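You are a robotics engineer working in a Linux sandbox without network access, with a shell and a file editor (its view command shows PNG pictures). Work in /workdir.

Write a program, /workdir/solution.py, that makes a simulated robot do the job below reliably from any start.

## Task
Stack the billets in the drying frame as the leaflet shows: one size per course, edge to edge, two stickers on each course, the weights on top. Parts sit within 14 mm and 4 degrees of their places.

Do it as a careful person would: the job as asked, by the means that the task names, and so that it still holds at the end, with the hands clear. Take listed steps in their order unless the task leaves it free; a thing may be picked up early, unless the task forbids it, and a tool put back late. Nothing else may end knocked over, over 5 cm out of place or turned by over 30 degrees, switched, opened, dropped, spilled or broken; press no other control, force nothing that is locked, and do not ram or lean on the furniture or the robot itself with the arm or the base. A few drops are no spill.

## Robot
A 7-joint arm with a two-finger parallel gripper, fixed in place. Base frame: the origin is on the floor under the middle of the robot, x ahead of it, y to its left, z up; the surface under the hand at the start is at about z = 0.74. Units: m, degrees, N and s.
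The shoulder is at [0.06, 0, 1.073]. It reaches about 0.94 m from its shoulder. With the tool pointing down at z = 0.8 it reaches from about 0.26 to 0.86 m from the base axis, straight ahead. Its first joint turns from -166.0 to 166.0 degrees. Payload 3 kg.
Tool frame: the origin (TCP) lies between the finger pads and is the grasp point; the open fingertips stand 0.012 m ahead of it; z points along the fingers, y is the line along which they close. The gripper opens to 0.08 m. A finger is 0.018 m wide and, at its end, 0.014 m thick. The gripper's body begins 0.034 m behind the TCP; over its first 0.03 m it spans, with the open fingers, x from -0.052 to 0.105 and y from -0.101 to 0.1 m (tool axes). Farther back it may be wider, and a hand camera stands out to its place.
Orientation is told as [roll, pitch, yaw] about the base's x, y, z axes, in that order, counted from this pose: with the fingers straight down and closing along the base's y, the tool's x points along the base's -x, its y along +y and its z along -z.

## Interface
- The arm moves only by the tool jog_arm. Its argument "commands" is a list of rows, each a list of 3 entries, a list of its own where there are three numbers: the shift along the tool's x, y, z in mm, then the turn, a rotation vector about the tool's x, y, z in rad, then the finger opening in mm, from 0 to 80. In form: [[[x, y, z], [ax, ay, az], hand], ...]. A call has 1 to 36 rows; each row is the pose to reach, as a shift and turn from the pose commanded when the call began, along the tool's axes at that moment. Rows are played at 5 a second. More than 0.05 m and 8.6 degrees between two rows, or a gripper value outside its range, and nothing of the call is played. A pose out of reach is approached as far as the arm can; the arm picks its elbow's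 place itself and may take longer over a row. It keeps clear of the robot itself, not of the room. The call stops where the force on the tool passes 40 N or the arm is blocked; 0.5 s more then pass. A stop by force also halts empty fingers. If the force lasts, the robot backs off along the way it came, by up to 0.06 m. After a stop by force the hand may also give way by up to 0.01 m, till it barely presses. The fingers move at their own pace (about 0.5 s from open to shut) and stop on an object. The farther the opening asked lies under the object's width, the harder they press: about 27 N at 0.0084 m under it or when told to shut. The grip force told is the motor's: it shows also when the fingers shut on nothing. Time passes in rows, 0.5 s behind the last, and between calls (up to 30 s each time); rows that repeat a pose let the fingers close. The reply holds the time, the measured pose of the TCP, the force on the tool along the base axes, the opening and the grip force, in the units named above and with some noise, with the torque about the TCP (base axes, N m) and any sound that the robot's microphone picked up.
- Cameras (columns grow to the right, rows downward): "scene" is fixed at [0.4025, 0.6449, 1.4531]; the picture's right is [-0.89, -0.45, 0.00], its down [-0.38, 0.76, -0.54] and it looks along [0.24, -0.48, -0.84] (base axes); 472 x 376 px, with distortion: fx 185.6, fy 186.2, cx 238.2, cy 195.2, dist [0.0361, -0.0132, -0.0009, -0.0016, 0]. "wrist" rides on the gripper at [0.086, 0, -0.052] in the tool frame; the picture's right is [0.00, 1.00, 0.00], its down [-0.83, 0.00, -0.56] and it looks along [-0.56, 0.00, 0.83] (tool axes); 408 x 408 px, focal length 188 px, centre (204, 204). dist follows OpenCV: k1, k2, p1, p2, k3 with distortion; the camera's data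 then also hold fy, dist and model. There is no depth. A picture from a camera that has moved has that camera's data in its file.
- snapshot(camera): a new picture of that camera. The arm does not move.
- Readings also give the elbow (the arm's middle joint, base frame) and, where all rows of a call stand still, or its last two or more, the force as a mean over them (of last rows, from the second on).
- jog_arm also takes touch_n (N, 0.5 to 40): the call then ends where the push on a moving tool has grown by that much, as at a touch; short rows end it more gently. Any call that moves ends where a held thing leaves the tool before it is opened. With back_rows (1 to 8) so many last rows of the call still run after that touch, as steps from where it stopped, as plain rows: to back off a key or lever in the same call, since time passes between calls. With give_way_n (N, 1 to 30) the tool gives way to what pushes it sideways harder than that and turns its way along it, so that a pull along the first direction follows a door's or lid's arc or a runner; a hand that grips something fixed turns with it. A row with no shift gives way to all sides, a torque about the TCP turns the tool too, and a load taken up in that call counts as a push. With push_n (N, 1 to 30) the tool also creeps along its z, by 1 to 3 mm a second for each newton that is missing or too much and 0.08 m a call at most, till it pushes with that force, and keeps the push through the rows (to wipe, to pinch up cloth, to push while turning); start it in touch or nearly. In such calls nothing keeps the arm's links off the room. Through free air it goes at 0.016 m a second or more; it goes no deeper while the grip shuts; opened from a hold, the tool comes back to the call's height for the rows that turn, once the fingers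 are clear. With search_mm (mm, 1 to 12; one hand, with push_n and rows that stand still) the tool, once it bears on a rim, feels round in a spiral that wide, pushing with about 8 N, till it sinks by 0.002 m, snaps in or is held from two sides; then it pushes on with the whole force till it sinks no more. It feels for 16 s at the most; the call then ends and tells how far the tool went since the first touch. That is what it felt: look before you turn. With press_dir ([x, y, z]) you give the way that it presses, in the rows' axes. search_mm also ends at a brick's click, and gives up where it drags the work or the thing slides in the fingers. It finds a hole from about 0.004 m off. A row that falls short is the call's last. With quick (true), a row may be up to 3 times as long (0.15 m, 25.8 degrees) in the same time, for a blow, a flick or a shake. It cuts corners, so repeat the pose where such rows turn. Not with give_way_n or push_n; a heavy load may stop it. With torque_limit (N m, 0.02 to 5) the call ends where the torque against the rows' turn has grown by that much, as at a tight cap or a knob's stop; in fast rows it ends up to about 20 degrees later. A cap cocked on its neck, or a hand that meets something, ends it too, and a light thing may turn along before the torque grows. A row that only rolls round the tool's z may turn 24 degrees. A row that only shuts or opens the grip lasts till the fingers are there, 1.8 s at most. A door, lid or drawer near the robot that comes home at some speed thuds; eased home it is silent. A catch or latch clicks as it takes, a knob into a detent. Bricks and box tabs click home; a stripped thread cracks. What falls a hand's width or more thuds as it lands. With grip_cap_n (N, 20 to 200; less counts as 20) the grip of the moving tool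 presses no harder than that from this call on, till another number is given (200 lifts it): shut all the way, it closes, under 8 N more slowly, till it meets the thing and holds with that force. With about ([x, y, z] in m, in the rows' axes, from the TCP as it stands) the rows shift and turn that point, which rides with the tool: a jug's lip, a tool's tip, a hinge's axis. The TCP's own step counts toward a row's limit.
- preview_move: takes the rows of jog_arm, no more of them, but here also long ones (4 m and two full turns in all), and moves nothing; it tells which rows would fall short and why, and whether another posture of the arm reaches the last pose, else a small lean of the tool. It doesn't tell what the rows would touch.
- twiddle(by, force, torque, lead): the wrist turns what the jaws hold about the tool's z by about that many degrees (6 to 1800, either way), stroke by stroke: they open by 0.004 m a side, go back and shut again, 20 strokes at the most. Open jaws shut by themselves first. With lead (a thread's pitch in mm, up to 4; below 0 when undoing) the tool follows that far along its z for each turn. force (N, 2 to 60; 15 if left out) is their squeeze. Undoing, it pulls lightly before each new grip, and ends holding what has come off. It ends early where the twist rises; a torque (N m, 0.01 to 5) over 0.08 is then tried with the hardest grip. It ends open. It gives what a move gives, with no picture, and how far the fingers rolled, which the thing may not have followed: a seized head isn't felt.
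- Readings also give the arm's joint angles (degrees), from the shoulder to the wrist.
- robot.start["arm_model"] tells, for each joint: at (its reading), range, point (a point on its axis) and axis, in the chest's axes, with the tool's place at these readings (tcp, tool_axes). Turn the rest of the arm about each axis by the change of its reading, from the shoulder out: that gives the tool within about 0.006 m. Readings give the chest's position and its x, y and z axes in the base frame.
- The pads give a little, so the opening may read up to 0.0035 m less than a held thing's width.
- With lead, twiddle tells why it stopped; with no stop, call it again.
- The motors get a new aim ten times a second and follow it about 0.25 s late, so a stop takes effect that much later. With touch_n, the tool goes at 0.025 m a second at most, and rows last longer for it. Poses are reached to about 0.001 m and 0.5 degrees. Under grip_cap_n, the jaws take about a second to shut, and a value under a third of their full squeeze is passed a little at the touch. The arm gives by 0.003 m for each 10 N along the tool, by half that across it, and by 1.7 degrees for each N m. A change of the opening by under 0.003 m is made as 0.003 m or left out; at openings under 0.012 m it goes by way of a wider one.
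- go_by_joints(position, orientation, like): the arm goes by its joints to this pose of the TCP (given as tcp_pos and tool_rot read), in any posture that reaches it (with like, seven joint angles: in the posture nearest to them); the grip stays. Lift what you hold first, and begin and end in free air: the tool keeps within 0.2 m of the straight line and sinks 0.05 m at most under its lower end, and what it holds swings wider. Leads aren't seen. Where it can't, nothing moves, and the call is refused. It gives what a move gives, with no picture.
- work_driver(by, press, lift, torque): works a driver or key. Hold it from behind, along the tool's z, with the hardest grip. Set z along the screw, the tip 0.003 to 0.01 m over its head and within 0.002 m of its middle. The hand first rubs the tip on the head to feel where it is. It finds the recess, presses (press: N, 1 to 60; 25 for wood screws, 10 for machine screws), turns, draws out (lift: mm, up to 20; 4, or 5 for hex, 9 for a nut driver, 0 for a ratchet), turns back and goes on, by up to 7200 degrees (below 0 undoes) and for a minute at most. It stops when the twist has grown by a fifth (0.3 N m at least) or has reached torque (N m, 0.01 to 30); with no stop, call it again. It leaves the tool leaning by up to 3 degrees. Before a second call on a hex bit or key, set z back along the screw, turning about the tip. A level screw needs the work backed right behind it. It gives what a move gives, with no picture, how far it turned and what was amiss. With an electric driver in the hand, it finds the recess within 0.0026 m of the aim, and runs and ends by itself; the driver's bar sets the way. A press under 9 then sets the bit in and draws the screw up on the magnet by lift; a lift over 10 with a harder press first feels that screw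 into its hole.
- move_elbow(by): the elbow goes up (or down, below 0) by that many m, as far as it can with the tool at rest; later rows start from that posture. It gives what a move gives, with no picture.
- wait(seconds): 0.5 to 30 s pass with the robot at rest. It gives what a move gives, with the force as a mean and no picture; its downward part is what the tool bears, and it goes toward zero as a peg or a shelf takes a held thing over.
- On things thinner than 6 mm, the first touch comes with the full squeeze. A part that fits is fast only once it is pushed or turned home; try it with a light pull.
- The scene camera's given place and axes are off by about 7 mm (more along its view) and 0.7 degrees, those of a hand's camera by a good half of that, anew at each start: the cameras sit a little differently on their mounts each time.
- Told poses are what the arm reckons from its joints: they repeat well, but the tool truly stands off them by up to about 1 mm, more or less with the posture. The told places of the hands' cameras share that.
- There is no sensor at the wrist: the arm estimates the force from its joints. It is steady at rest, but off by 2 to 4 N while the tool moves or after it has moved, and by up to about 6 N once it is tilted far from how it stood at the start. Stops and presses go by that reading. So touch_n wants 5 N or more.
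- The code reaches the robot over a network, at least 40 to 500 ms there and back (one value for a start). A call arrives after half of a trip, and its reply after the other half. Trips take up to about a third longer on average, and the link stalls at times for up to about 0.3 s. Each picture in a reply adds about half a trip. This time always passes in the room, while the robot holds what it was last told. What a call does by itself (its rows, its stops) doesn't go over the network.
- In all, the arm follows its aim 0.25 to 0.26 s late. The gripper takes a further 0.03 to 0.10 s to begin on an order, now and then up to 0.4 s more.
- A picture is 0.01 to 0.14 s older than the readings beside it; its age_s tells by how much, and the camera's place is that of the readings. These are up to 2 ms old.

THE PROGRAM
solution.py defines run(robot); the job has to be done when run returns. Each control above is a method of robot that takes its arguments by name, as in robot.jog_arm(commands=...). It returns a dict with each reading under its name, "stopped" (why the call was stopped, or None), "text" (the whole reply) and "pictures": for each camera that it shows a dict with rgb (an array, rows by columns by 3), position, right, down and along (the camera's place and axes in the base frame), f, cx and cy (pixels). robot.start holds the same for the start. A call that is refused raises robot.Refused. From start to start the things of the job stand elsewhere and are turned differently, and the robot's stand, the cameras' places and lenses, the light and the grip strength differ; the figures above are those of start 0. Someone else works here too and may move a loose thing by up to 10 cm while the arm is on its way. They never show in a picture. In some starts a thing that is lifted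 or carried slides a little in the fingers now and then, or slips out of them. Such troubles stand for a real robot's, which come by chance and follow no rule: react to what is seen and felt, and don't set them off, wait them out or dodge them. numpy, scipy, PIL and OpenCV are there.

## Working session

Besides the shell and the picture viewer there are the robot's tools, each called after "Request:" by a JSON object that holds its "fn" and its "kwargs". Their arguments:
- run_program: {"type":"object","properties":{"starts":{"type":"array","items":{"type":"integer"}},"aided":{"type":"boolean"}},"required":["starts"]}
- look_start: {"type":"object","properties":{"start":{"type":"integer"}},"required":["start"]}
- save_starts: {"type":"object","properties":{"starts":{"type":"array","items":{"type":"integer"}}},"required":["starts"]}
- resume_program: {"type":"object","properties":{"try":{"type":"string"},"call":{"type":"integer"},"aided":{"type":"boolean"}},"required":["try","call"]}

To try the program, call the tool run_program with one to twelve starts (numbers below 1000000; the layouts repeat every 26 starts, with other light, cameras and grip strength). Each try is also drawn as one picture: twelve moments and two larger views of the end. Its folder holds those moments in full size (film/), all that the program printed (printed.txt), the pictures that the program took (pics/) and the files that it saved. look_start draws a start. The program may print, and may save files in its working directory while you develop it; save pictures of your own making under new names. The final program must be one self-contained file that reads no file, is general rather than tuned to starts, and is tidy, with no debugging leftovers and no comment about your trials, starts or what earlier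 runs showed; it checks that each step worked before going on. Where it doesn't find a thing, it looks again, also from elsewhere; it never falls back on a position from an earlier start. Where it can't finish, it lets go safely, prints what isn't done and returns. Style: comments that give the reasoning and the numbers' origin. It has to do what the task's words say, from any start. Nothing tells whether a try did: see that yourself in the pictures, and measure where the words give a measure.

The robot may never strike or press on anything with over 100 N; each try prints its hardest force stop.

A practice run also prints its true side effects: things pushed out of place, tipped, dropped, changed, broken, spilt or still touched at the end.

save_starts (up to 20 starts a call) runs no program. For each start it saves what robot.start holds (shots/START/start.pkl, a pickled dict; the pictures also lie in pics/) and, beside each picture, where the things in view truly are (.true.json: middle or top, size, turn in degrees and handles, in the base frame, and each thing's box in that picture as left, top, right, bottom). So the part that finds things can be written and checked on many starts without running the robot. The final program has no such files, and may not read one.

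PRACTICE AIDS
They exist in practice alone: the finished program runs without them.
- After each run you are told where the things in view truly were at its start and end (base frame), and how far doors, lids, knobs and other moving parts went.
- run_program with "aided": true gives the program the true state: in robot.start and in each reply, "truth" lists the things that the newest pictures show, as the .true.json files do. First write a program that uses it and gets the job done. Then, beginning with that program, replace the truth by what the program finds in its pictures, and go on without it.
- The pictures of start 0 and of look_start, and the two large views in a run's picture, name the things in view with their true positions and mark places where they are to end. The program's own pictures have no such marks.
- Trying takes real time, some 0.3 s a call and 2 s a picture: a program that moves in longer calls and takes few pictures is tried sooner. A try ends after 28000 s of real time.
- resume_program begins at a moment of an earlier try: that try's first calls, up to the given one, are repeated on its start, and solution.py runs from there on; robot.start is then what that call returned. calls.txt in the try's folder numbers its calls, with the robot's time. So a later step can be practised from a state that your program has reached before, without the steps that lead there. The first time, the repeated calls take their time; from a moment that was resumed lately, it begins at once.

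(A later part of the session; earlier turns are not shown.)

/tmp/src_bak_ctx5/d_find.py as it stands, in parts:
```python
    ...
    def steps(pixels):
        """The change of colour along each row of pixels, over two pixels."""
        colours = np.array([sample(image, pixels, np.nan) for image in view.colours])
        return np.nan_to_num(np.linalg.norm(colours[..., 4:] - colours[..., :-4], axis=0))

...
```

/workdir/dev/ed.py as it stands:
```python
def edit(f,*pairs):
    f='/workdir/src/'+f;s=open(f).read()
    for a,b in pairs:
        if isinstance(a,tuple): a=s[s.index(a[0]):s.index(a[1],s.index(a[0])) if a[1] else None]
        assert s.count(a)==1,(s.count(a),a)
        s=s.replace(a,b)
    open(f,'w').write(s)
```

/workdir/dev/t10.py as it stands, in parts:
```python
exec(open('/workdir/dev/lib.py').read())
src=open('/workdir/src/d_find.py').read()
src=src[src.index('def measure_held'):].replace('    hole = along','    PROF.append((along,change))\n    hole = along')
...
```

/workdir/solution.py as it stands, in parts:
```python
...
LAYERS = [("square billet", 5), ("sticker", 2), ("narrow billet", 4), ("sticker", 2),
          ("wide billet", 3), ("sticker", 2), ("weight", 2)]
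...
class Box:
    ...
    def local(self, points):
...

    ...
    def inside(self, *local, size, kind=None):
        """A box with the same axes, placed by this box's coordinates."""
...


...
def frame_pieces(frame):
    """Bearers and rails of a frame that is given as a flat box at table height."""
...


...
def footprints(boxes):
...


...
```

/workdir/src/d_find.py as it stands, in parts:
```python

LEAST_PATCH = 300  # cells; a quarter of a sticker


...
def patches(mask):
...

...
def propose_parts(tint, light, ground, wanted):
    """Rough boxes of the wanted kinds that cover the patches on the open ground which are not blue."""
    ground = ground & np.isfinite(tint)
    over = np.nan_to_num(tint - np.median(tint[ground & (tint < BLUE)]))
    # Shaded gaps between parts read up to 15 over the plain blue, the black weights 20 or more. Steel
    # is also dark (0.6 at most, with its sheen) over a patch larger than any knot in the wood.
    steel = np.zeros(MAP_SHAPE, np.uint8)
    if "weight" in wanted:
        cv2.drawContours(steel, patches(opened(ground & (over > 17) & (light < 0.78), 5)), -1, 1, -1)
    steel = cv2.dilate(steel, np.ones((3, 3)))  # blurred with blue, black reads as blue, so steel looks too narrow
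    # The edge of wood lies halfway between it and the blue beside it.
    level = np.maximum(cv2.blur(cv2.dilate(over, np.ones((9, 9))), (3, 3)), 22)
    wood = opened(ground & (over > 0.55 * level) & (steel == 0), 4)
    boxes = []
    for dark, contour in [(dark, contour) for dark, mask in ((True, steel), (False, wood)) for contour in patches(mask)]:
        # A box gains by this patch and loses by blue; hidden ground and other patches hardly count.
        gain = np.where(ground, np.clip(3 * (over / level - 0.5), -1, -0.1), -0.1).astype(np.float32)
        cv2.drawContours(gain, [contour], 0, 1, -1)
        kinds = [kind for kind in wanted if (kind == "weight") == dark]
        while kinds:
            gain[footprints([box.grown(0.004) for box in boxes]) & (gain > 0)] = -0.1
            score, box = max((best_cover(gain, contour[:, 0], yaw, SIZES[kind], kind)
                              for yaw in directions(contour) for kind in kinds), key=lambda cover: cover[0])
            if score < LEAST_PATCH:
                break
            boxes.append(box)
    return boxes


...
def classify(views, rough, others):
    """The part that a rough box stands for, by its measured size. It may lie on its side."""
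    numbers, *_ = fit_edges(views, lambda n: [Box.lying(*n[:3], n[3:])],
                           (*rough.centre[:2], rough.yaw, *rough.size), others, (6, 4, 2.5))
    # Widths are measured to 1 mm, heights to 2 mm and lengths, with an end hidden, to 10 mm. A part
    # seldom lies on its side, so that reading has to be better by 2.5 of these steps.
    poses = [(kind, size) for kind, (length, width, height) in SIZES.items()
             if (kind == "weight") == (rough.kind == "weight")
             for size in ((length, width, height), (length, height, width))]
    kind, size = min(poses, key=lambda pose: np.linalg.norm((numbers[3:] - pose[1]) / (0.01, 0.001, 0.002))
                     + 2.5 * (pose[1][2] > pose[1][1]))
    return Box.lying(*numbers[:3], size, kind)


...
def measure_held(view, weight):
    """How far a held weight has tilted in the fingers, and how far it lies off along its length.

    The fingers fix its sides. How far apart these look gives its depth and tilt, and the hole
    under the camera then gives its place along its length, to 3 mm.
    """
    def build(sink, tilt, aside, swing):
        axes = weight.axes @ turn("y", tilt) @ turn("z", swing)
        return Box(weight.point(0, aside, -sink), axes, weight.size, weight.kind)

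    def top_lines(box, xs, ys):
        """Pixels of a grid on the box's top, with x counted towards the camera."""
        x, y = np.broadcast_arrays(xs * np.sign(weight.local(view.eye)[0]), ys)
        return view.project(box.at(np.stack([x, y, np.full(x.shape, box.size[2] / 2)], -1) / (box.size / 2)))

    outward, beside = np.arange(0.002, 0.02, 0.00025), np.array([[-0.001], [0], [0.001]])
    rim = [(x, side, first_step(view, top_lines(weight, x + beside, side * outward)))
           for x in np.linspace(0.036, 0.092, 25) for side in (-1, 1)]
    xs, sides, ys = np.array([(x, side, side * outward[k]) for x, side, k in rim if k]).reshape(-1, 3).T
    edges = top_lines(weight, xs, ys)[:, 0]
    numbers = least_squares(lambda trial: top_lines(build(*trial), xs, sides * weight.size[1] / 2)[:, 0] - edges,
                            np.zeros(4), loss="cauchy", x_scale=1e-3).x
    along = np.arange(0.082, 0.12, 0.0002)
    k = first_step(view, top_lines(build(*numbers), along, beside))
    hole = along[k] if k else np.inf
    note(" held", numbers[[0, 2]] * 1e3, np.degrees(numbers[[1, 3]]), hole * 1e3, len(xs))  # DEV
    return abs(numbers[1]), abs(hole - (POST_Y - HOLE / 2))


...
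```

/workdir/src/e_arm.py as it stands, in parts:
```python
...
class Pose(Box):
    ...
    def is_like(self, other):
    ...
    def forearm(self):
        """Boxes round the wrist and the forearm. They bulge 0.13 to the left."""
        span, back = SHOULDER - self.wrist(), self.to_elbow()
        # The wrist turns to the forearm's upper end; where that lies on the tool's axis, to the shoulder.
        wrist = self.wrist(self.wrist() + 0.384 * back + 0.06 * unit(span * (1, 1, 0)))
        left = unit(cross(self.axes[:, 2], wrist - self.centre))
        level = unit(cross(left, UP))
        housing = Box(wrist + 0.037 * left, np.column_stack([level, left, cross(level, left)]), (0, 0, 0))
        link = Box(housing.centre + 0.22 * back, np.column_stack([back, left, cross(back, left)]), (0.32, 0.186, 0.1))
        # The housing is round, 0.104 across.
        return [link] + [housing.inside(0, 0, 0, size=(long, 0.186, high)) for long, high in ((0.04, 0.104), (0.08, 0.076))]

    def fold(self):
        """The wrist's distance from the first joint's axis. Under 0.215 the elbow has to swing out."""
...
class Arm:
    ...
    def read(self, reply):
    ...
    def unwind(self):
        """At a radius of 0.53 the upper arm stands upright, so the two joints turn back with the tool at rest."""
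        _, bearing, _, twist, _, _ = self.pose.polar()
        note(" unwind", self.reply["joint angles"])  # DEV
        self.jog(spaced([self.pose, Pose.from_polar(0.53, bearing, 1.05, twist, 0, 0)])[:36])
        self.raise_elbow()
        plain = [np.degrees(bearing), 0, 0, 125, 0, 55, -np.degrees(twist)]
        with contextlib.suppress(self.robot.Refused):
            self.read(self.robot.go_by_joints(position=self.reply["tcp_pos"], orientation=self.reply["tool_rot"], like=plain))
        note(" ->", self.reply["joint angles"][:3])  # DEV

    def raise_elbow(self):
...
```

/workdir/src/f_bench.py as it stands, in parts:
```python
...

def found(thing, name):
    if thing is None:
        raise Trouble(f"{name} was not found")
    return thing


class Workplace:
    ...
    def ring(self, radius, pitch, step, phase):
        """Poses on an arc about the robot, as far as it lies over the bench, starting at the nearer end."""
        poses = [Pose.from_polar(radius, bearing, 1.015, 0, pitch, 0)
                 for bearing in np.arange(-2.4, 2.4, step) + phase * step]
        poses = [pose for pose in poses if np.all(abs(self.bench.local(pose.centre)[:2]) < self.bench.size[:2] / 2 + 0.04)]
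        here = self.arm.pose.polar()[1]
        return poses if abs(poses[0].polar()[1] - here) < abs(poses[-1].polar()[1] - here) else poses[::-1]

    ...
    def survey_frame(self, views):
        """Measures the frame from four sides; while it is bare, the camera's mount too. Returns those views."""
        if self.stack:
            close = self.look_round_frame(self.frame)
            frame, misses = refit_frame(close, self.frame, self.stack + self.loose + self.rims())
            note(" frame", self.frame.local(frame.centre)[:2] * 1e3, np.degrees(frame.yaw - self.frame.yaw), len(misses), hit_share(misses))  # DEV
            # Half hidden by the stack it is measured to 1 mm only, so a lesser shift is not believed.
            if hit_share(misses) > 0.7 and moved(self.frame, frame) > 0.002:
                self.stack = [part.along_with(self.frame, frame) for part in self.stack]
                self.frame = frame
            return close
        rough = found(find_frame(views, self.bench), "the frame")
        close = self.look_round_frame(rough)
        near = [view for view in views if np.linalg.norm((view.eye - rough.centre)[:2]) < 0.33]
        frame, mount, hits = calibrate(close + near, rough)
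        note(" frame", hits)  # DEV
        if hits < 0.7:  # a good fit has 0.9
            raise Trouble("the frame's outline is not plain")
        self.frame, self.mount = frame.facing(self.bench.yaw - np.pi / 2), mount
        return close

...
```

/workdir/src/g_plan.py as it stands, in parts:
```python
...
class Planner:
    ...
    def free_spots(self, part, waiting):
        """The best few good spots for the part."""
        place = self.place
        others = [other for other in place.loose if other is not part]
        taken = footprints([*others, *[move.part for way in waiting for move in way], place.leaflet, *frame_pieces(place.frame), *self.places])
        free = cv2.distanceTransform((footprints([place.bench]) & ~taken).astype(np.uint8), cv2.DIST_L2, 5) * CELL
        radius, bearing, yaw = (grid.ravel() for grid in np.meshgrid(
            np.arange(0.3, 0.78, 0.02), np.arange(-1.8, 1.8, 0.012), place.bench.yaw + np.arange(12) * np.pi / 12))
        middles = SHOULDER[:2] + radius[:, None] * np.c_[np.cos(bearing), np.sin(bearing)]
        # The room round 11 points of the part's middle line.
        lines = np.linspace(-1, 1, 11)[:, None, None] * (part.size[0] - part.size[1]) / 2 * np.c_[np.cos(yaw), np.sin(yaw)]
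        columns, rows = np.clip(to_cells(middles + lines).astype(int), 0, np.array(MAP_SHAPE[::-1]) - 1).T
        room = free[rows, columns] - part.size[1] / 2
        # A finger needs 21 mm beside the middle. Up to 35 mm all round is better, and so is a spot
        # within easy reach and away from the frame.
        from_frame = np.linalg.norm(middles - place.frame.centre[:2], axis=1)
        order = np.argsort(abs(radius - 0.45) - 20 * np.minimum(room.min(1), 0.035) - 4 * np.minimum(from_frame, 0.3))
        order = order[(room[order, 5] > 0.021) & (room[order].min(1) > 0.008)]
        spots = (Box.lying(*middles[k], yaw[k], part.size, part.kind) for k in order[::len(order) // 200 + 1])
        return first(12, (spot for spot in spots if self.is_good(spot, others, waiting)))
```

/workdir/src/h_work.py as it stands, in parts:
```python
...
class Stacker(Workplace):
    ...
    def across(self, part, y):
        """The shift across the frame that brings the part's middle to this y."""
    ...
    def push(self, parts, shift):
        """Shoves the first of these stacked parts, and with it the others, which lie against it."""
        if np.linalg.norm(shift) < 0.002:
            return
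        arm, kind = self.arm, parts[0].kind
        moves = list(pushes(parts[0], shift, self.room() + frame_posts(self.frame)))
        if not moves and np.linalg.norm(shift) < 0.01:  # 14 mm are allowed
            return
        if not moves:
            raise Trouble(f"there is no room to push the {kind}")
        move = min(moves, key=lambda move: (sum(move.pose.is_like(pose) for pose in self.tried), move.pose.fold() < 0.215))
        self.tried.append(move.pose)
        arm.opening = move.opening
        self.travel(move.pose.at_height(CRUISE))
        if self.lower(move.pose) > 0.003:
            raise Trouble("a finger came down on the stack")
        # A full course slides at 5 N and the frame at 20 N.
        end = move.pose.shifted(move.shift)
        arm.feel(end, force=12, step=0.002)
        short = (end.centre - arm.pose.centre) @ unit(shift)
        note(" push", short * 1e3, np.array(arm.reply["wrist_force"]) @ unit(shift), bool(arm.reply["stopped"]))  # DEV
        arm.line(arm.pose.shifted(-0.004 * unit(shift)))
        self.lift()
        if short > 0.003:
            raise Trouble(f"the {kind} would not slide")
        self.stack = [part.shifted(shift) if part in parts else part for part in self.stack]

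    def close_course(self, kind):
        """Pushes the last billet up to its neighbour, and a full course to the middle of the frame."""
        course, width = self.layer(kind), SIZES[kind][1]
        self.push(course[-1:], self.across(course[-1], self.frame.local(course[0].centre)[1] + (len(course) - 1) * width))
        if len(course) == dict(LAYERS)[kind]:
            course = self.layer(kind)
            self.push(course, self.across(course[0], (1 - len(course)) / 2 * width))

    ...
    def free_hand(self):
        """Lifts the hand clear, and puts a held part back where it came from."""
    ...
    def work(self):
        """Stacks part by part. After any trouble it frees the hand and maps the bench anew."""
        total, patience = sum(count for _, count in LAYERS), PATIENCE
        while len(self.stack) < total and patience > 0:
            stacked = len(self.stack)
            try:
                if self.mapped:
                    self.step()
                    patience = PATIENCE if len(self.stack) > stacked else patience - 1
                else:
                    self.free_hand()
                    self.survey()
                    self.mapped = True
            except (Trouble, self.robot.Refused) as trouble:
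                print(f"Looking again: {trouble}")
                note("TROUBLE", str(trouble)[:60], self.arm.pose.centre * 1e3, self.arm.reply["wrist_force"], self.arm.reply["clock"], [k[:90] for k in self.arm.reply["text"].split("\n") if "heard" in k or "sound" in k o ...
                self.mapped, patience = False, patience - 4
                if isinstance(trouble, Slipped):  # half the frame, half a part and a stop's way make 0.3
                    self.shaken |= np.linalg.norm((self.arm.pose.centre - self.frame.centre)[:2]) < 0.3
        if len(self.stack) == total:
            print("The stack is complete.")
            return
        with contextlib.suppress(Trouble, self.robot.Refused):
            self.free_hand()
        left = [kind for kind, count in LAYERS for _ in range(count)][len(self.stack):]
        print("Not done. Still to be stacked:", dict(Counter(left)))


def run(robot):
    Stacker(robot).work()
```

```bash
cd /workdir && cat > /tmp/e2.py <<'EOF'
exec(open('/workdir/dev/ed.py').read())
edit('d_find.py',
('''    for dark, contour in [(dark, contour) for dark, mask in ((True, steel), (False, wood)) for contour in patches(mask)]:
''','''    for contour, dark in [(patch, True) for patch in patches(steel)] + [(patch, False) for patch in patches(wood)]:
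'''),
('''                           (*rough.centre[:2], rough.yaw, *rough.size), others, (6, 4, 2.5))''',
 '''                            (*rough.centre[:2], rough.yaw, *rough.size), others, (6, 4, 2.5))'''),
('''LEAST_PATCH = 300  # cells; a quarter of a sticker
''','''# --------------------------------------------------------------------------- finding things

LEAST_PATCH = 300  # cells; a quarter of a sticker
'''),
('''    edges = top_lines(weight, xs, ys)[:, 0]
''','''    if len(xs) < 10:
        return np.inf, np.inf
    edges = top_lines(weight, xs, ys)[:, 0]
'''))
edit('e_arm.py',
('''        # The housing is round, 0.104 across.
        return [link] + [housing.inside(0, 0, 0, size=(long, 0.186, high)) for long, high in ((0.04, 0.104), (0.08, 0.076))]
''','''        # The housing is round, 0.104 across.
        return [link] + [housing.inside(0, 0, 0, size=size) for size in ((0.04, 0.186, 0.104), (0.08, 0.186, 0.076))]
'''),
('''            self.read(self.robot.go_by_joints(position=self.reply["tcp_pos"], orientation=self.reply["tool_rot"], like=plain))
''','''            self.read(self.robot.go_by_joints(position=self.reply["tcp_pos"], orientation=self.reply["tool_rot"],
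                                              like=plain))
'''))
edit('f_bench.py',
('''        poses = [pose for pose in poses if np.all(abs(self.bench.local(pose.centre)[:2]) < self.bench.size[:2] / 2 + 0.04)]
''','''        limits = self.bench.size[:2] / 2 + 0.04
        poses = [pose for pose in poses if np.all(abs(self.bench.local(pose.centre)[:2]) < limits)]
'''))
edit('g_plan.py',
('''        taken = footprints([*others, *[move.part for way in waiting for move in way], place.leaflet, *frame_pieces(place.frame), *self.places])
''','''        awaited = [move.part for way in waiting for move in way]
        taken = footprints([*others, *awaited, place.leaflet, *frame_pieces(place.frame), *self.places])
'''),
('''        lines = np.linspace(-1, 1, 11)[:, None, None] * (part.size[0] - part.size[1]) / 2 * np.c_[np.cos(yaw), np.sin(yaw)]
''','''        steps = np.linspace(-1, 1, 11) * (part.size[0] - part.size[1]) / 2
        lines = steps[:, None, None] * np.c_[np.cos(yaw), np.sin(yaw)]
'''))
edit('h_work.py',
('''        move = min(moves, key=lambda move: (sum(move.pose.is_like(pose) for pose in self.tried), move.pose.fold() < 0.215))
''','''        move = min(moves, key=lambda move: (sum(map(move.pose.is_like, self.tried)), move.pose.fold() < 0.215))
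'''),
('''        self.push(course[-1:], self.across(course[-1], self.frame.local(course[0].centre)[1] + (len(course) - 1) * width))
''','''        snug = self.frame.local(course[0].centre)[1] + (len(course) - 1) * width
        self.push(course[-1:], self.across(course[-1], snug))
'''),
(('''        if len(self.stack) == total:
            print("The stack''','''def run(robot)'''),'''        with contextlib.suppress(Trouble, self.robot.Refused):
            self.free_hand()
        left = [kind for kind, count in LAYERS for _ in range(count)][len(self.stack):]
        print(f"Not done. Still to be stacked: {dict(Counter(left))}" if left else "The stack is complete.")


'''))
EOF
python /tmp/e2.py && python dev/build.py && tail -40 solution.py && sed -n 405,425p solution.py
```

```text
unused ['run']
undefined set()
1786 lines

    def free_hand(self):
        """Lifts the hand clear, and puts a held part back where it came from."""
        arm = self.arm
        if not arm.held and arm.finger_gap > arm.opening + 0.003:
            self.let_go()
        self.lift()
        if arm.held:
            self.travel(self.taken.pose.at_height(CRUISE))
            self.lower(self.taken.pose.shifted(-0.002 * UP))
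            self.let_go()
            self.lift()
        arm.opening = OPEN

    def work(self):
        """Stacks part by part. After any trouble it frees the hand and maps the bench anew."""
        total, patience = sum(count for _, count in LAYERS), PATIENCE
        while len(self.stack) < total and patience > 0:
            stacked = len(self.stack)
            try:
                if self.mapped:
                    self.step()
                    patience = PATIENCE if len(self.stack) > stacked else patience - 1
                else:
                    self.free_hand()
                    self.survey()
                    self.mapped = True
            except (Trouble, self.robot.Refused) as trouble:
                print(f"Looking again: {trouble}")
                self.mapped, patience = False, patience - 4
                if isinstance(trouble, Slipped):  # half the frame, half a part and a stop's way make 0.3
                    self.shaken |= np.linalg.norm((self.arm.pose.centre - self.frame.centre)[:2]) < 0.3
        with contextlib.suppress(Trouble, self.robot.Refused):
            self.free_hand()
        left = [kind for kind, count in LAYERS for _ in range(count)][len(self.stack):]
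        print(f"Not done. Still to be stacked: {dict(Counter(left))}" if left else "The stack is complete.")


def run(robot):
    Stacker(robot).work()
        ends = np.concatenate([abs(edge[2][:, 0]) == 1 for edge in edges])
        if found.sum() < 12:
            return numbers, np.full(len(found), np.inf), ends

        def misses(trial):
            boxes = build(trial)
            return np.concatenate([
                ((view.project(boxes[i].at(local)) - pixels) * normal).sum(1)
                for view, i, local, pixels, normal, _ in edges])

        # The weak pull towards the start holds what the edges in view leave open.
        numbers = least_squares(lambda trial: np.r_[misses(trial)[found], 20 * (trial - start)], numbers,
                                loss="cauchy", f_scale=max(reach / 5, 1.2), x_scale=1e-3, max_nfev=15).x
    return numbers, np.where(found, abs(misses(numbers)), np.inf), ends


def hit_share(misses, within=2):
    return np.sum(misses < within) / max(len(misses), 1)


# --------------------------------------------------------------------------- finding things
```

```bash
cd /workdir && sed -i 's/^def found(thing, name):/def required(thing, name):/; s/= found(find_/= required(find_/' src/f_bench.py && grep -n "found(\|required(" src/*.py && python dev/build.py && python -c "import ast;ast.parse(open('solution.py').read())" && grep -n "DEV\|note(\|keep(\|true(" solution.py; cp solution.py /tmp/final_v1.py
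```

```text
src/f_bench.py:6:def required(thing, name):
src/f_bench.py:134:        rough = required(find_frame(views, self.bench), "the frame")
src/f_bench.py:161:            self.bench = required(find_bench(carve(views, "tint")), "the bench")
src/f_bench.py:171:                self.bench = required(find_bench(tint), "the bench")
src/f_bench.py:172:                self.leaflet = required(find_leaflet(views, self.bench, tint), "the leaflet")
unused ['run']
undefined set()
1786 lines
```

Request:
{"fn": "run_program", "kwargs": {"starts": [108,109,111,112,114,117,118,119,121,122,123,124]}}

```text
start 108: the program ran to its end; ended at 1579 s after 672 calls; force stops 0; side effects: none; picture: runs/042_start108/film.png
truly, at the start (base frame, m): drying frame middle [0.316, 0.39, 0.83], turned 45.0 degrees; short square billet middle [0.085, 0.575, 0.755], turned -44.0 degrees; short square billet middle [-0.009, 0.673, 0.755], turned -46.0 degrees; short square billet middle [0.489, 0.208, 0.755], turned -45.0 degrees; short square billet middle [0.612, 0.076, 0.755], turned -48.0 degrees; short square billet middle [0.712, -0.03, 0.755], turned 136.0 degrees; short sticker middle [0.27, 0.661, 0.748], turned 46.0 degrees; short sticker middle [0.595, 0.366, 0.748], turned 46.0 degrees; short narrow billet middle [0.035, 0.618, 0.752], turned -42.0 degrees; short narrow billet middle [-0.091, 0.8, 0.752], turned 137.0 degrees; short narrow billet middle [0.43, 0.236, 0.752], turned -43.0 degrees; short narrow billet middle [0.72, 0.089, 0.752], turned -47.0 degrees; short sticker middle [0.186, 0.834, 0.748], turned -135.0 degrees; short sticker middle [0.689, 0.36, 0.748], turned 45.0 degrees; short wide billet middle [0.144, 0.509, 0.749],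 turned -37.0 degrees; short wide billet middle [-0.055, 0.727, 0.749], turned -44.0 degrees
truly, at the end (base frame, m): drying frame middle [0.316, 0.39, 0.83], turned 45.0 degrees; short square billet middle [0.363, 0.439, 0.785], turned 45.0 degrees; short sticker middle [0.387, 0.319, 0.808], turned -45.0 degrees; short narrow billet middle [0.361, 0.435, 0.828], turned 45.0 degrees; short sticker middle [0.245, 0.461, 0.882], turned 135.0 degrees; short sticker middle [0.246, 0.461, 0.848], turned 135.0 degrees; short wide billet middle [0.272, 0.351, 0.865], turned 45.0 degrees; short wide billet middle [0.357, 0.43, 0.865], turned -135.0 degrees; short wide billet middle [0.314, 0.391, 0.865], turned 45.0 degrees; short sticker middle [0.386, 0.319, 0.882], turned -45.0 degrees; short sticker middle [0.386, 0.318, 0.848], turned 135.0 degrees; steel weight middle [0.245, 0.46, 0.897], turned 45.0 degrees; steel weight middle [0.387, 0.318, 0.897], turned -135.0 degrees
The stack is complete.

start 109: the program ran to its end; ended at 1412 s after 698 calls; force stops 0; side effects: none; picture: runs/042_start109/film.png
truly, at the start (base frame, m): drying frame middle [0.422, -0.238, 0.83], turned -133.0 degrees; short square billet middle [0.578, -0.037, 0.755], turned -135.0 degrees; short square billet middle [0.656, 0.092, 0.755], turned -136.0 degrees; short square billet middle [0.216, -0.404, 0.755], turned -126.0 degrees; short square billet middle [0.107, -0.528, 0.755], turned -138.0 degrees; short square billet middle [-0.02, -0.708, 0.755], turned -138.0 degrees; short sticker middle [0.728, -0.172, 0.748], turned -48.0 degrees; short sticker middle [0.314, -0.58, 0.748], turned -40.0 degrees; short narrow billet middle [0.615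, 0.016, 0.752], turned -138.0 degrees; short narrow billet middle [0.776, 0.219, 0.752], turned 42.0 degrees; short narrow billet middle [0.268, -0.338, 0.752], turned -138.0 degrees; short narrow billet middle [0.034, -0.609, 0.752], turned -120.0 degrees; short sticker middle [0.924, -0.15, 0.748], turned 64.0 degrees; short sticker middle [0.383, -0.591, 0.748], turned -49.0 degrees; short wide billet middle [0.527, -0.097, 0.749], turned -135.0 degrees; short wide billet middle [0.744, 0.121, 0.749], turned -141.0 degrees
truly, at the end (base frame, m): drying frame middle [0.422, -0.238, 0.83], turned -133.0 degrees; short square billet middle [0.424, -0.238, 0.785], turned -133.0 degrees; short square billet middle [0.377, -0.29, 0.785], turned -133.0 degrees; short sticker middle [0.495, -0.305, 0.848], turned -43.0 degrees; short narrow billet middle [0.38, -0.286, 0.828], turned -133.0 degrees; short sticker middle [0.351, -0.168, 0.882], turned -43.0 degrees; short wide billet middle [0.385, -0.28, 0.865], turned -133.0 degrees; short wide billet middle [0.425, -0.238, 0.865], turned -133.0 degrees; short wide billet middle [0.464, -0.195, 0.865], turned -133.0 degrees; short sticker middle [0.495, -0.306, 0.882], turned -43.0 degrees; steel weight middle [0.495, -0.306, 0.897], turned 47.0 degrees; steel weight middle [0.348, -0.169, 0.897], turned -133.0 degrees
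The stack is complete.

start 111: the program ran to its end; ended at 1542 s after 682 calls; force stops 0; side effects: none; picture: runs/042_start111/film.png
truly, at the start (base frame, m): drying frame middle [0.466, 0.045, 0.83], turned 173.0 degrees; short square billet middle [0.492, 0.336, 0.755], turned -92.0 degrees; short square billet middle [0.474, 0.487, 0.755], turned -89.0 degrees; short square billet middle [0.556, -0.206, 0.755], turned -87.0 degrees; short square billet middle [0.541, -0.352, 0.755], turned -91.0 degrees; short square billet middle [0.556, -0.542, 0.755], turned -74.0 degrees; short sticker middle [0.68, 0.324, 0.748], turned 3.0 degrees; short sticker middle [0.842, -0.282, 0.748], turned -176.0 degrees; short narrow billet middle [0.505, 0.409, 0.752], turned -94.0 degrees; short narrow billet middle [0.505, 0.663, 0.752], turned -83.0 degrees; short narrow billet middle [0.484, -0.127, 0.752], turned -90.0 degrees; short narrow billet middle [0.467, -0.442, 0.752], turned 93.0 degrees; short sticker middle [0.826, 0.393, 0.748], turned -141.0 degrees; short sticker middle [0.728, -0.223, 0.748], turned 2.0 degrees; short wide billet middle [0.469, 0.237, 0.749], turned -93.0 degrees; short wide billet middle [0.479, 0.578, 0.749], turned -90.0 degrees
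truly, at the end (base frame, m): drying frame middle [0.466, 0.045, 0.83], turned 173.0 degrees; short square billet middle [0.43, 0.05, 0.785], turned 172.0 degrees; short square billet middle [0.5, 0.042, 0.785], turned 172.0 degrees; short square billet middle [0.395, 0.053, 0.785], turned -8.0 degrees; short square billet middle [0.465, 0.046, 0.785], turned -8.0 degrees; short square billet middle [0.534, 0.039, 0.785], turned -8.0 degrees; short sticker middle [0.479, 0.145, 0.808], turned -97.0 degrees; short sticker middle [0.479, 0.145, 0.882], turned 83.0 degrees; short narrow billet middle [0.486, 0.044, 0.828], turned 172.0 degrees; short narrow billet middle [0.53, 0.038, 0.828], turned 172.0 degrees; short narrow billet middle [0.399, 0.054, 0.828], turned 172.0 degrees; short narrow billet middle [0.442, 0.049, 0.828], turned 172.0 degrees; short sticker middle [0.454, -0.053, 0.848], turned 83.0 degrees; short sticker middle [0.456, -0.053, 0.808], turned 83.0 degrees; short wide billet middle [0.465, 0.05, 0.865], turned -8.0 degrees; short wide billet middle [0.522, 0.038, 0.865], turned 172.0 degrees
The stack is complete.

start 112: the program ran to its end; ended at 1526 s after 709 calls; force stops 0; side effects: none; picture: runs/042_start112/film.png
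truly, at the start (base frame, m): drying frame middle [0.49, -0.038, 0.83], turned -89.0 degrees; short square billet middle [0.433, 0.233, 0.755], turned -88.0 degrees; short square billet middle [0.553, 0.397, 0.755], turned 89.0 degrees; short square billet middle [0.448, -0.302, 0.755], turned -89.0 degrees; short square billet middle [0.451, -0.442, 0.755], turned -91.0 degrees; short square billet middle [0.414, -0.605, 0.755], turned -88.0 degrees; short sticker middle [0.617, 0.253, 0.748], turned -9.0 degrees; short sticker middle [0.638, -0.309, 0.748], turned -1.0 degrees; short narrow billet middle [0.413, 0.299, 0.752], turned -90.0 degrees; short narrow billet middle [0.433, 0.592, 0.752], turned -90.0 degrees; short narrow billet middle [0.412, -0.231, 0.752], turned -86.0 degrees; short narrow billet middle [0.431, -0.532, 0.752], turned -94.0 degrees; short sticker middle [0.691, 0.204, 0.748], turned -7.0 degrees; short sticker middle [0.687, -0.274, 0.748], turned 4.0 degrees; short wide billet middle [0.406, 0.153, 0.749], turned 91.0 degrees; short wide billet middle [0.42, 0.487, 0.749], turned 102.0 degrees
truly, at the end (base frame, m): drying frame middle [0.49, -0.038, 0.83], turned -89.0 degrees; short square billet middle [0.492, -0.107, 0.785], turned -89.0 degrees; short narrow billet middle [0.491, -0.104, 0.828], turned -89.0 degrees; short sticker middle [0.59, -0.035, 0.848], turned 0.0 degrees; short wide billet middle [0.494, -0.094, 0.865], turned 91.0 degrees; short wide billet middle [0.493, -0.036, 0.865], turned 91.0 degrees; short wide billet middle [0.492, 0.022, 0.865], turned -89.0 degrees; short sticker middle [0.59, -0.035, 0.882], turned -180.0 degrees; steel weight middle [0.59, -0.037, 0.897], turned 91.0 degrees;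 steel weight middle [0.39, -0.04, 0.897], turned -89.0 degrees
The stack is complete.

start 114: the program ran to its end; ended at 1545 s after 730 calls; force stops 2, the hardest at 40 N; side effects: none; picture: runs/042_start114/film.png
truly, at the start (base frame, m): drying frame middle [0.518, 0.03, 0.83], turned -89.0 degrees; short square billet middle [0.436, 0.283, 0.755], turned -90.0 degrees; short square billet middle [0.398, 0.428, 0.755], turned -92.0 degrees; short square billet middle [0.46, -0.262, 0.755], turned -89.0 degrees; short square billet middle [0.453, -0.405, 0.755], turned -89.0 degrees; short square billet middle [0.417, -0.581, 0.755], turned -99.0 degrees; short sticker middle [0.635, 0.315, 0.748], turned 5.0 degrees; short sticker middle [0.762, -0.443, 0.748], turned -73.0 degrees; short narrow billet middle [0.451, 0.353, 0.752], turned -94.0 degrees; short narrow billet middle [0.516, 0.617, 0.752], turned -93.0 degrees; short narrow billet middle [0.473, -0.18, 0.752], turned 88.0 degrees; short narrow billet middle [0.42, -0.476, 0.752], turned -94.0 degrees; short sticker middle [0.695, 0.328, 0.748], turned 0.0 degrees; short sticker middle [0.675, -0.283, 0.748], turned -13.0 degrees; short wide billet middle [0.415, 0.216, 0.749], turned -90.0 degrees; short wide billet middle [0.427, 0.519, 0.749], turned -87.0 degrees
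truly, at the end (base frame, m): drying frame middle [0.518, 0.03, 0.83], turned -89.0 degrees; short square billet middle [0.517, 0.101, 0.785], turned 91.0 degrees; short square billet middle [0.52, 0.031, 0.785], turned 91.0 degrees; short square billet middle [0.518, 0.066, 0.785], turned -89.0 degrees; short square billet middle [0.52, -0.004, 0.785], turned -89.0 degrees; short square billet middle [0.522, -0.039, 0.785], turned -89.0 degrees; short sticker middle [0.619, 0.033, 0.808], turned 1.0 degrees; short sticker middle [0.419, 0.028, 0.882], turned 1.0 degrees; short narrow billet middle [0.523, 0.053, 0.828], turned 92.0 degrees; short narrow billet middle [0.525, -0.035, 0.828], turned 92.0 degrees; short narrow billet middle [0.517, 0.097, 0.828], turned 92.0 degrees; short narrow billet middle [0.522, 0.009, 0.828], turned -88.0 degrees; short sticker middle [0.618, 0.033, 0.848], turned 1.0 degrees; short wide billet middle [0.522, -0.027, 0.865], turned 91.0 degrees; short wide billet middle [0.521, 0.031, 0.865], turned -89.0 degrees; short wide billet middle [0.518, 0.089, 0.865], turned -89.0 degrees
The stack is complete.

start 117: the program ran to its end; ended at 2091 s after 1179 calls; force stops 0; side effects: none; picture: runs/042_start117/film.png
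truly, at the start (base frame, m): drying frame middle [0.363, 0.309, 0.83], turned -129.0 degrees; short square billet middle [0.181, 0.493, 0.755], turned -46.0 degrees; short square billet middle [0.078, 0.609, 0.755], turned -52.0 degrees; short square billet middle [0.52, 0.11, 0.755], turned 137.0 degrees; short square billet middle [0.644, -0.001, 0.755], turned -51.0 degrees; short square billet middle [0.91, -0.025, 0.755], turned 140.0 degrees; short sticker middle [0.324, 0.64, 0.748], turned 53.0 degrees; short sticker middle [0.79, 0.292, 0.748], turned -142.0 degrees; short narrow billet middle [0.116, 0.532, 0.752], turned 138.0 degrees; short narrow billet middle [-0.039, 0.762, 0.752], turned -58.0 degrees; short narrow billet middle [0.503, 0.182, 0.752], turned -45.0 degrees; short narrow billet middle [0.739, -0.031, 0.752], turned -45.0 degrees; short sticker middle [0.209, 0.822, 0.748], turned 49.0 degrees; short sticker middle [0.575, 0.397, 0.748], turned -141.0 degrees; short wide billet middle [0.245, 0.443, 0.749], turned -48.0 degrees; short wide billet middle [0.024, 0.676, 0.749], turned -41.0 degrees
truly, at the end (base frame, m): drying frame middle [0.363, 0.309, 0.83], turned -129.0 degrees; short square billet middle [0.339, 0.28, 0.785], turned 51.0 degrees; short square billet middle [0.381, 0.336, 0.785], turned 51.0 degrees; short square billet middle [0.315, 0.255, 0.785], turned -129.0 degrees; short square billet middle [0.359, 0.309, 0.785], turned 51.0 degrees; short narrow billet middle [0.317, 0.258, 0.828], turned -129.0 degrees; short narrow billet middle [0.4, 0.36, 0.828], turned 51.0 degrees; short narrow billet middle [0.345, 0.292, 0.828], turned 51.0 degrees; short sticker middle [0.209, 0.822, 0.748], turned 49.0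 degrees; short sticker middle [0.575, 0.397, 0.748], turned -141.0 degrees; short wide billet middle [0.404, 0.275, 0.862], turned -129.0 degrees; short wide billet middle [0.364, 0.313, 0.875], turned -122.0 degrees; short wide billet middle [0.317, 0.256, 0.865], turned 51.0 degrees; short sticker middle [0.282, 0.374, 0.848], turned -38.0 degrees; steel weight middle [0.505, 0.559, 0.747], turned -41.0 degrees; steel weight middle [0.608, 0.541, 0.747], turned 135.0 degrees
Looking again: the part slipped out of the fingers
Looking again: no wide billet was found that the hand can get at
Looking again: no wide billet was found that the hand can get at
Looking again: no wide billet was found that the hand can get at
Looking again: no wide billet was found that the hand can get at
Looking again: no wide billet was found that the hand can get at
Looking again: no wide billet was found that the hand can get at
Looking again: no wide billet was found that the hand can get at
Looking again: no wide billet was found that the hand can get at
Looking again: no wide billet was found that the hand can get at
Looking again: no wide billet was found that the hand can get at
Not done. Still to be stacked: {'wide billet': 1, 'sticker': 2, 'weight': 2}

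start 118: the program ran to its end; ended at 1375 s after 690 calls; force stops 0; side effects: none; picture: runs/042_start118/film.png
truly, at the start (base frame, m): drying frame middle [0.583, -0.001, 0.83], turned -86.0 degrees; short square billet middle [0.532, 0.293, 0.755], turned -89.0 degrees; short square billet middle [0.511, 0.425, 0.755], turned -90.0 degrees; short square billet middle [0.518, -0.255, 0.755], turned -91.0 degrees; short square billet middle [0.525, -0.407, 0.755], turned -89.0 degrees; short square billet middle [0.542, -0.555, 0.755], turned -90.0 degrees; short sticker middle [0.737, 0.306, 0.748], turned -3.0 degrees; short sticker middle [0.74, -0.265, 0.748], turned 2.0 degrees; short narrow billet middle [0.508, 0.359, 0.752], turned -87.0 degrees; short narrow billet middle [0.567, 0.614, 0.752], turned -89.0 degrees; short narrow billet middle [0.515, -0.175, 0.752], turned -88.0 degrees; short narrow billet middle [0.545, -0.487, 0.752], turned -93.0 degrees; short sticker middle [0.792, 0.331, 0.748], turned 3.0 degrees; short sticker middle [0.791, -0.274, 0.748], turned -1.0 degrees; short wide billet middle [0.511, 0.209, 0.749], turned -92.0 degrees; short wide billet middle [0.59, 0.535, 0.749], turned -90.0 degrees
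truly, at the end (base frame, m): drying frame middle [0.583, -0.001, 0.83], turned -86.0 degrees; short square billet middle [0.581, 0.036, 0.785], turned 94.0 degrees; short square billet middle [0.586, -0.034, 0.785], turned 94.0 degrees; short square billet middle [0.579, 0.071, 0.785], turned -86.0 degrees; short square billet middle [0.585, 0.001, 0.785], turned -86.0 degrees; short square billet middle [0.591, -0.069, 0.785], turned -86.0 degrees; short sticker middle [0.483, -0.006, 0.808], turned 4.0 degrees; short narrow billet middle [0.582, 0.067, 0.828], turned -87.0 degrees; short narrow billet middle [0.586, -0.021, 0.828], turned 93.0 degrees; short narrow billet middle [0.587, -0.065, 0.828], turned -87.0 degrees; short narrow billet middle [0.585, 0.023, 0.828], turned -87.0 degrees; short sticker middle [0.683, 0.007, 0.882], turned 4.0 degrees; short sticker middle [0.683, 0.007, 0.848], turned 4.0 degrees; short wide billet middle [0.583, 0.059, 0.865], turned -87.0 degrees; short wide billet middle [0.588, -0.057, 0.865], turned 93.0 degrees; short wide billet middle [0.586, 0.001, 0.865], turned -87.0 degrees
The stack is complete.

start 119: the program ran to its end; ended at 1507 s after 760 calls; force stops 1, the hardest at 40 N; side effects: none; picture: runs/042_start119/film.png
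truly, at the start (base frame, m): drying frame middle [0.496, 0.027, 0.83], turned 4.0 degrees; short square billet middle [0.438, 0.278, 0.755], turned -90.0 degrees; short square billet middle [0.439, 0.418, 0.755], turned -89.0 degrees; short square billet middle [0.433, -0.256, 0.755], turned -86.0 degrees; short square billet middle [0.494, -0.401, 0.755], turned -88.0 degrees; short square billet middle [0.628, -0.553, 0.755], turned 89.0 degrees; short sticker middle [0.633, 0.276, 0.748], turned 178.0 degrees; short sticker middle [0.619, -0.216, 0.748], turned 3.0 degrees; short narrow billet middle [0.448, 0.353, 0.752], turned -93.0 degrees; short narrow billet middle [0.617, 0.598, 0.752], turned -82.0 degrees; short narrow billet middle [0.414, -0.184, 0.752], turned -92.0 degrees; short narrow billet middle [0.557, -0.479, 0.752], turned -95.0 degrees; short sticker middle [0.688, 0.243, 0.748], turned 0.0 degrees; short sticker middle [0.698, -0.264, 0.748], turned 1.0 degrees; short wide billet middle [0.447, 0.205, 0.749], turned -91.0 degrees; short wide billet middle [0.429, 0.493, 0.749], turned -88.0 degrees
truly, at the end (base frame, m): drying frame middle [0.496, 0.027, 0.83], turned 4.0 degrees; short square billet middle [0.46, 0.023, 0.785], turned 4.0 degrees; short square billet middle [0.495, 0.027, 0.785], turned -176.0 degrees; short square billet middle [0.425, 0.022, 0.785], turned 4.0 degrees; short square billet middle [0.53, 0.029, 0.785], turned 4.0 degrees; short square billet middle [0.565, 0.032, 0.785], turned -176.0 degrees; short sticker middle [0.488, 0.128, 0.848], turned 94.0 degrees; short narrow billet middle [0.472, 0.025, 0.828], turned -176.0 degrees; short narrow billet middle [0.56, 0.033, 0.828], turned -176.0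 degrees; short narrow billet middle [0.428, 0.022, 0.828], turned 4.0 degrees; short narrow billet middle [0.516, 0.03, 0.828], turned 4.0 degrees; short wide billet middle [0.552, 0.038, 0.865], turned 4.0 degrees; short wide billet middle [0.495, 0.028, 0.865], turned 4.0 degrees; short wide billet middle [0.437, 0.024, 0.865], turned 4.0 degrees; short sticker middle [0.489, 0.127, 0.882], turned -86.0 degrees; short sticker middle [0.504, -0.072, 0.882], turned 95.0 degrees
The stack is complete.

start 121: the program ran to its end; ended at 1674 s after 843 calls; force stops 0; side effects: none; picture: runs/042_start121/film.png
truly, at the start (base frame, m): drying frame middle [0.499, 0.094, 0.83], turned -88.0 degrees; short square billet middle [0.483, 0.373, 0.755], turned -88.0 degrees; short square billet middle [0.422, 0.519, 0.755], turned -89.0 degrees; short square billet middle [0.422, -0.16, 0.755], turned -91.0 degrees; short square billet middle [0.413, -0.291, 0.755], turned -89.0 degrees; short square billet middle [0.45, -0.473, 0.755], turned -76.0 degrees; short sticker middle [0.692, 0.587, 0.748], turned -114.0 degrees; short sticker middle [0.612, -0.18, 0.748], turned -2.0 degrees; short narrow billet middle [0.423, 0.442, 0.752], turned -88.0 degrees; short narrow billet middle [0.488, 0.706, 0.752], turned -95.0 degrees; short narrow billet middle [0.436, -0.081, 0.752], turned -87.0 degrees; short narrow billet middle [0.41, -0.375, 0.752], turned -88.0 degrees; short sticker middle [0.682, 0.332, 0.748], turned -10.0 degrees; short sticker middle [0.667, -0.184, 0.748], turned -5.0 degrees; short wide billet middle [0.473, 0.297, 0.749], turned 88.0 degrees; short wide billet middle [0.399, 0.595, 0.749], turned -93.0 degrees
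truly, at the end (base frame, m): drying frame middle [0.499, 0.094, 0.83], turned -88.0 degrees; short square billet middle [0.498, 0.131, 0.785], turned -88.0 degrees; short square billet middle [0.5, 0.061, 0.785], turned 92.0 degrees; short square billet middle [0.496, 0.166, 0.785], turned -88.0 degrees; short square billet middle [0.501, 0.026, 0.785], turned -88.0 degrees; short square billet middle [0.501, 0.096, 0.785], turned -88.0 degrees; short sticker middle [0.399, 0.092, 0.882], turned -178.0 degrees; short sticker middle [0.598, 0.098, 0.808], turned 2.0 degrees; short narrow billet middle [0.501, 0.118, 0.828], turned -88.0 degrees; short narrow billet middle [0.498, 0.074, 0.828], turned 92.0 degrees; short narrow billet middle [0.502, 0.03, 0.828], turned -88.0 degrees; short narrow billet middle [0.499, 0.162, 0.828], turned -88.0 degrees; short sticker middle [0.398, 0.092, 0.848], turned 2.0 degrees; short sticker middle [0.397, 0.093, 0.808], turned -179.0 degrees; short wide billet middle [0.506, 0.037, 0.865], turned -88.0 degrees; short wide billet middle [0.499, 0.095, 0.865], turned 92.0 degrees
Looking again: a wide billet is not where it was
Looking again: the narrow billet lies too close to the frame for this move
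The stack is complete.

start 122: the program ran to its end; ended at 1355 s after 638 calls; force stops 0; side effects: none; picture: runs/042_start122/film.png
truly, at the start (base frame, m): drying frame middle [0.389, -0.211, 0.83], turned -43.0 degrees; short square billet middle [0.556, -0.014, 0.755], turned -140.0 degrees; short square billet middle [0.677, 0.076, 0.755], turned -136.0 degrees; short square billet middle [0.221, -0.425, 0.755], turned -135.0 degrees; short square billet middle [0.091, -0.541, 0.755], turned -129.0 degrees; short square billet middle [-0.04, -0.683, 0.755], turned -142.0 degrees; short sticker middle [0.74, -0.151, 0.748], turned -54.0 degrees; short sticker middle [0.306, -0.604, 0.748], turned 128.0 degrees; short narrow billet middle [0.617, 0.036, 0.752], turned -135.0 degrees; short narrow billet middle [0.854, 0.138, 0.752], turned -145.0 degrees; short narrow billet middle [0.254, -0.337, 0.752], turned -125.0 degrees; short narrow billet middle [0.03, -0.615, 0.752], turned 49.0 degrees; short sticker middle [0.771, -0.202, 0.748], turned -46.0 degrees; short sticker middle [0.275, -0.713, 0.748], turned -46.0 degrees; short wide billet middle [0.516, -0.097, 0.749], turned -134.0 degrees; short wide billet middle [0.728, 0.126, 0.749], turned -135.0 degrees
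truly, at the end (base frame, m): drying frame middle [0.389, -0.211, 0.83], turned -43.0 degrees; short square billet middle [0.362, -0.186, 0.785], turned 137.0 degrees; short square billet middle [0.414, -0.232, 0.785], turned -43.0 degrees; short square billet middle [0.335, -0.163, 0.785], turned -43.0 degrees; short square billet middle [0.388, -0.209, 0.785], turned -43.0 degrees; short square billet middle [0.441, -0.255, 0.785], turned -43.0 degrees; short sticker middle [0.322, -0.284, 0.808], turned -132.0 degrees; short sticker middle [0.456, -0.137, 0.808], turned 47.0 degrees; short narrow billet middle [0.373, -0.195, 0.828], turned 137.0 degrees; short narrow billet middle [0.438, -0.254, 0.828], turned 137.0 degrees; short narrow billet middle [0.34, -0.166, 0.828], turned -43.0 degrees; short narrow billet middle [0.405, -0.225, 0.828], turned 137.0 degrees; short sticker middle [0.458, -0.137, 0.848], turned -133.0 degrees; short sticker middle [0.322, -0.285, 0.848], turned -133.0 degrees; short wide billet middle [0.389, -0.21, 0.865], turned 137.0 degrees; short wide billet middle [0.432, -0.249, 0.865], turned 137.0 degrees
The stack is complete.

start 123: the program ran to its end; ended at 2154 s after 1024 calls; force stops 0; side effects: none; picture: runs/042_start123/film.png
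truly, at the start (base frame, m): drying frame middle [0.382, -0.045, 0.83], turned -101.0 degrees; short square billet middle [0.431, 0.239, 0.755], turned -86.0 degrees; short square billet middle [0.561, 0.385, 0.755], turned 88.0 degrees; short square billet middle [0.454, -0.3, 0.755], turned -89.0 degrees; short square billet middle [0.439, -0.455, 0.755], turned -90.0 degrees; short square billet middle [0.474, -0.647, 0.755], turned -75.0 degrees; short sticker middle [0.638, 0.234, 0.748], turned 4.0 degrees; short sticker middle [0.648, -0.091, 0.748], turned -4.0 degrees; short narrow billet middle [0.426, 0.304, 0.752], turned -90.0 degrees; short narrow billet middle [0.505, 0.568, 0.752], turned -77.0 degrees; short narrow billet middle [0.428, -0.228, 0.752], turned -91.0 degrees; short narrow billet middle [0.484, -0.539, 0.752], turned -82.0 degrees; short sticker middle [0.688, 0.23, 0.748], turned -1.0 degrees; short sticker middle [0.672, -0.374, 0.748], turned 7.0 degrees; short wide billet middle [0.446, 0.148, 0.749], turned -92.0 degrees; short wide billet middle [0.45, 0.464, 0.749], turned -89.0 degrees
truly, at the end (base frame, m): drying frame middle [0.382, -0.045, 0.83], turned -101.0 degrees; short square billet middle [0.398, 0.023, 0.785], turned -101.0 degrees; short narrow billet middle [0.397, 0.019, 0.828], turned 79.0 degrees; short sticker middle [0.284, -0.027, 0.848], turned -10.0 degrees; short wide billet middle [0.395, 0.011, 0.865], turned 79.0 degrees; short wide billet middle [0.383, -0.046, 0.865], turned -101.0 degrees; short wide billet middle [0.373, -0.103, 0.865], turned -101.0 degrees; short sticker middle [0.481, -0.063, 0.882], turned -11.0 degrees; short sticker middle [0.284, -0.027, 0.882], turned -11.0 degrees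; steel weight middle [0.284, -0.027, 0.897], turned -101.0 degrees; steel weight middle [0.479, -0.064, 0.897], turned -101.0 degrees
Looking again: the arm fell short
Looking again: the arm fell short
Looking again: the part slipped out of the fingers
The stack is complete.

start 124: the program ran to its end; ended at 1786 s after 830 calls; force stops 2, the hardest at 40 N; side effects: none; picture: runs/042_start124/film.png
truly, at the start (base frame, m): drying frame middle [0.477, 0.027, 0.83], turned -90.0 degrees; short square billet middle [0.448, 0.273, 0.755], turned -87.0 degrees; short square billet middle [0.413, 0.43, 0.755], turned -92.0 degrees; short square billet middle [0.443, -0.248, 0.755], turned -90.0 degrees; short square billet middle [0.461, -0.406, 0.755], turned -90.0 degrees; short square billet middle [0.411, -0.542, 0.755], turned 91.0 degrees; short sticker middle [0.646, 0.273, 0.748], turned -4.0 degrees; short sticker middle [0.621, -0.256, 0.748], turned 3.0 degrees; short narrow billet middle [0.429, 0.35, 0.752], turned 85.0 degrees; short narrow billet middle [0.459, 0.586, 0.752], turned -85.0 degrees; short narrow billet middle [0.446, -0.17, 0.752], turned 93.0 degrees; short narrow billet middle [0.399, -0.469, 0.752], turned -88.0 degrees; short sticker middle [0.708, 0.465, 0.748], turned -123.0 degrees; short sticker middle [0.687, -0.389, 0.748], turned -5.0 degrees; short wide billet middle [0.441, 0.204, 0.749], turned -90.0 degrees; short wide billet middle [0.426, 0.504, 0.749], turned -90.0 degrees
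truly, at the end (base frame, m): drying frame middle [0.477, 0.027, 0.83], turned -90.0 degrees; short square billet middle [0.476, 0.064, 0.785], turned -90.0 degrees; short square billet middle [0.476, 0.029, 0.785], turned 90.0 degrees; short square billet middle [0.476, 0.099, 0.785], turned -90.0 degrees; short square billet middle [0.478, -0.006, 0.785], turned -90.0 degrees; short square billet middle [0.479, -0.041, 0.785], turned 90.0 degrees; short sticker middle [0.376, 0.029, 0.808], turned 0.0 degrees; short sticker middle [0.576, 0.03, 0.808], turned -180.0 degrees; short narrow billet middle [0.476, 0.094, 0.828], turned -90.0 degrees; short narrow billet middle [0.477, 0.006, 0.828], turned 90.0 degrees; short narrow billet middle [0.479, -0.038, 0.828], turned 90.0 degrees; short narrow billet middle [0.48, 0.05, 0.828], turned -90.0 degrees; short sticker middle [0.576, 0.029, 0.882], turned -180.0 degrees; short sticker middle [0.377, 0.028, 0.848], turned 0.0 degrees; short wide billet middle [0.482, -0.03, 0.865], turned -90.0 degrees; short wide billet middle [0.48, 0.028, 0.865], turned -90.0 degrees
The stack is complete.
```

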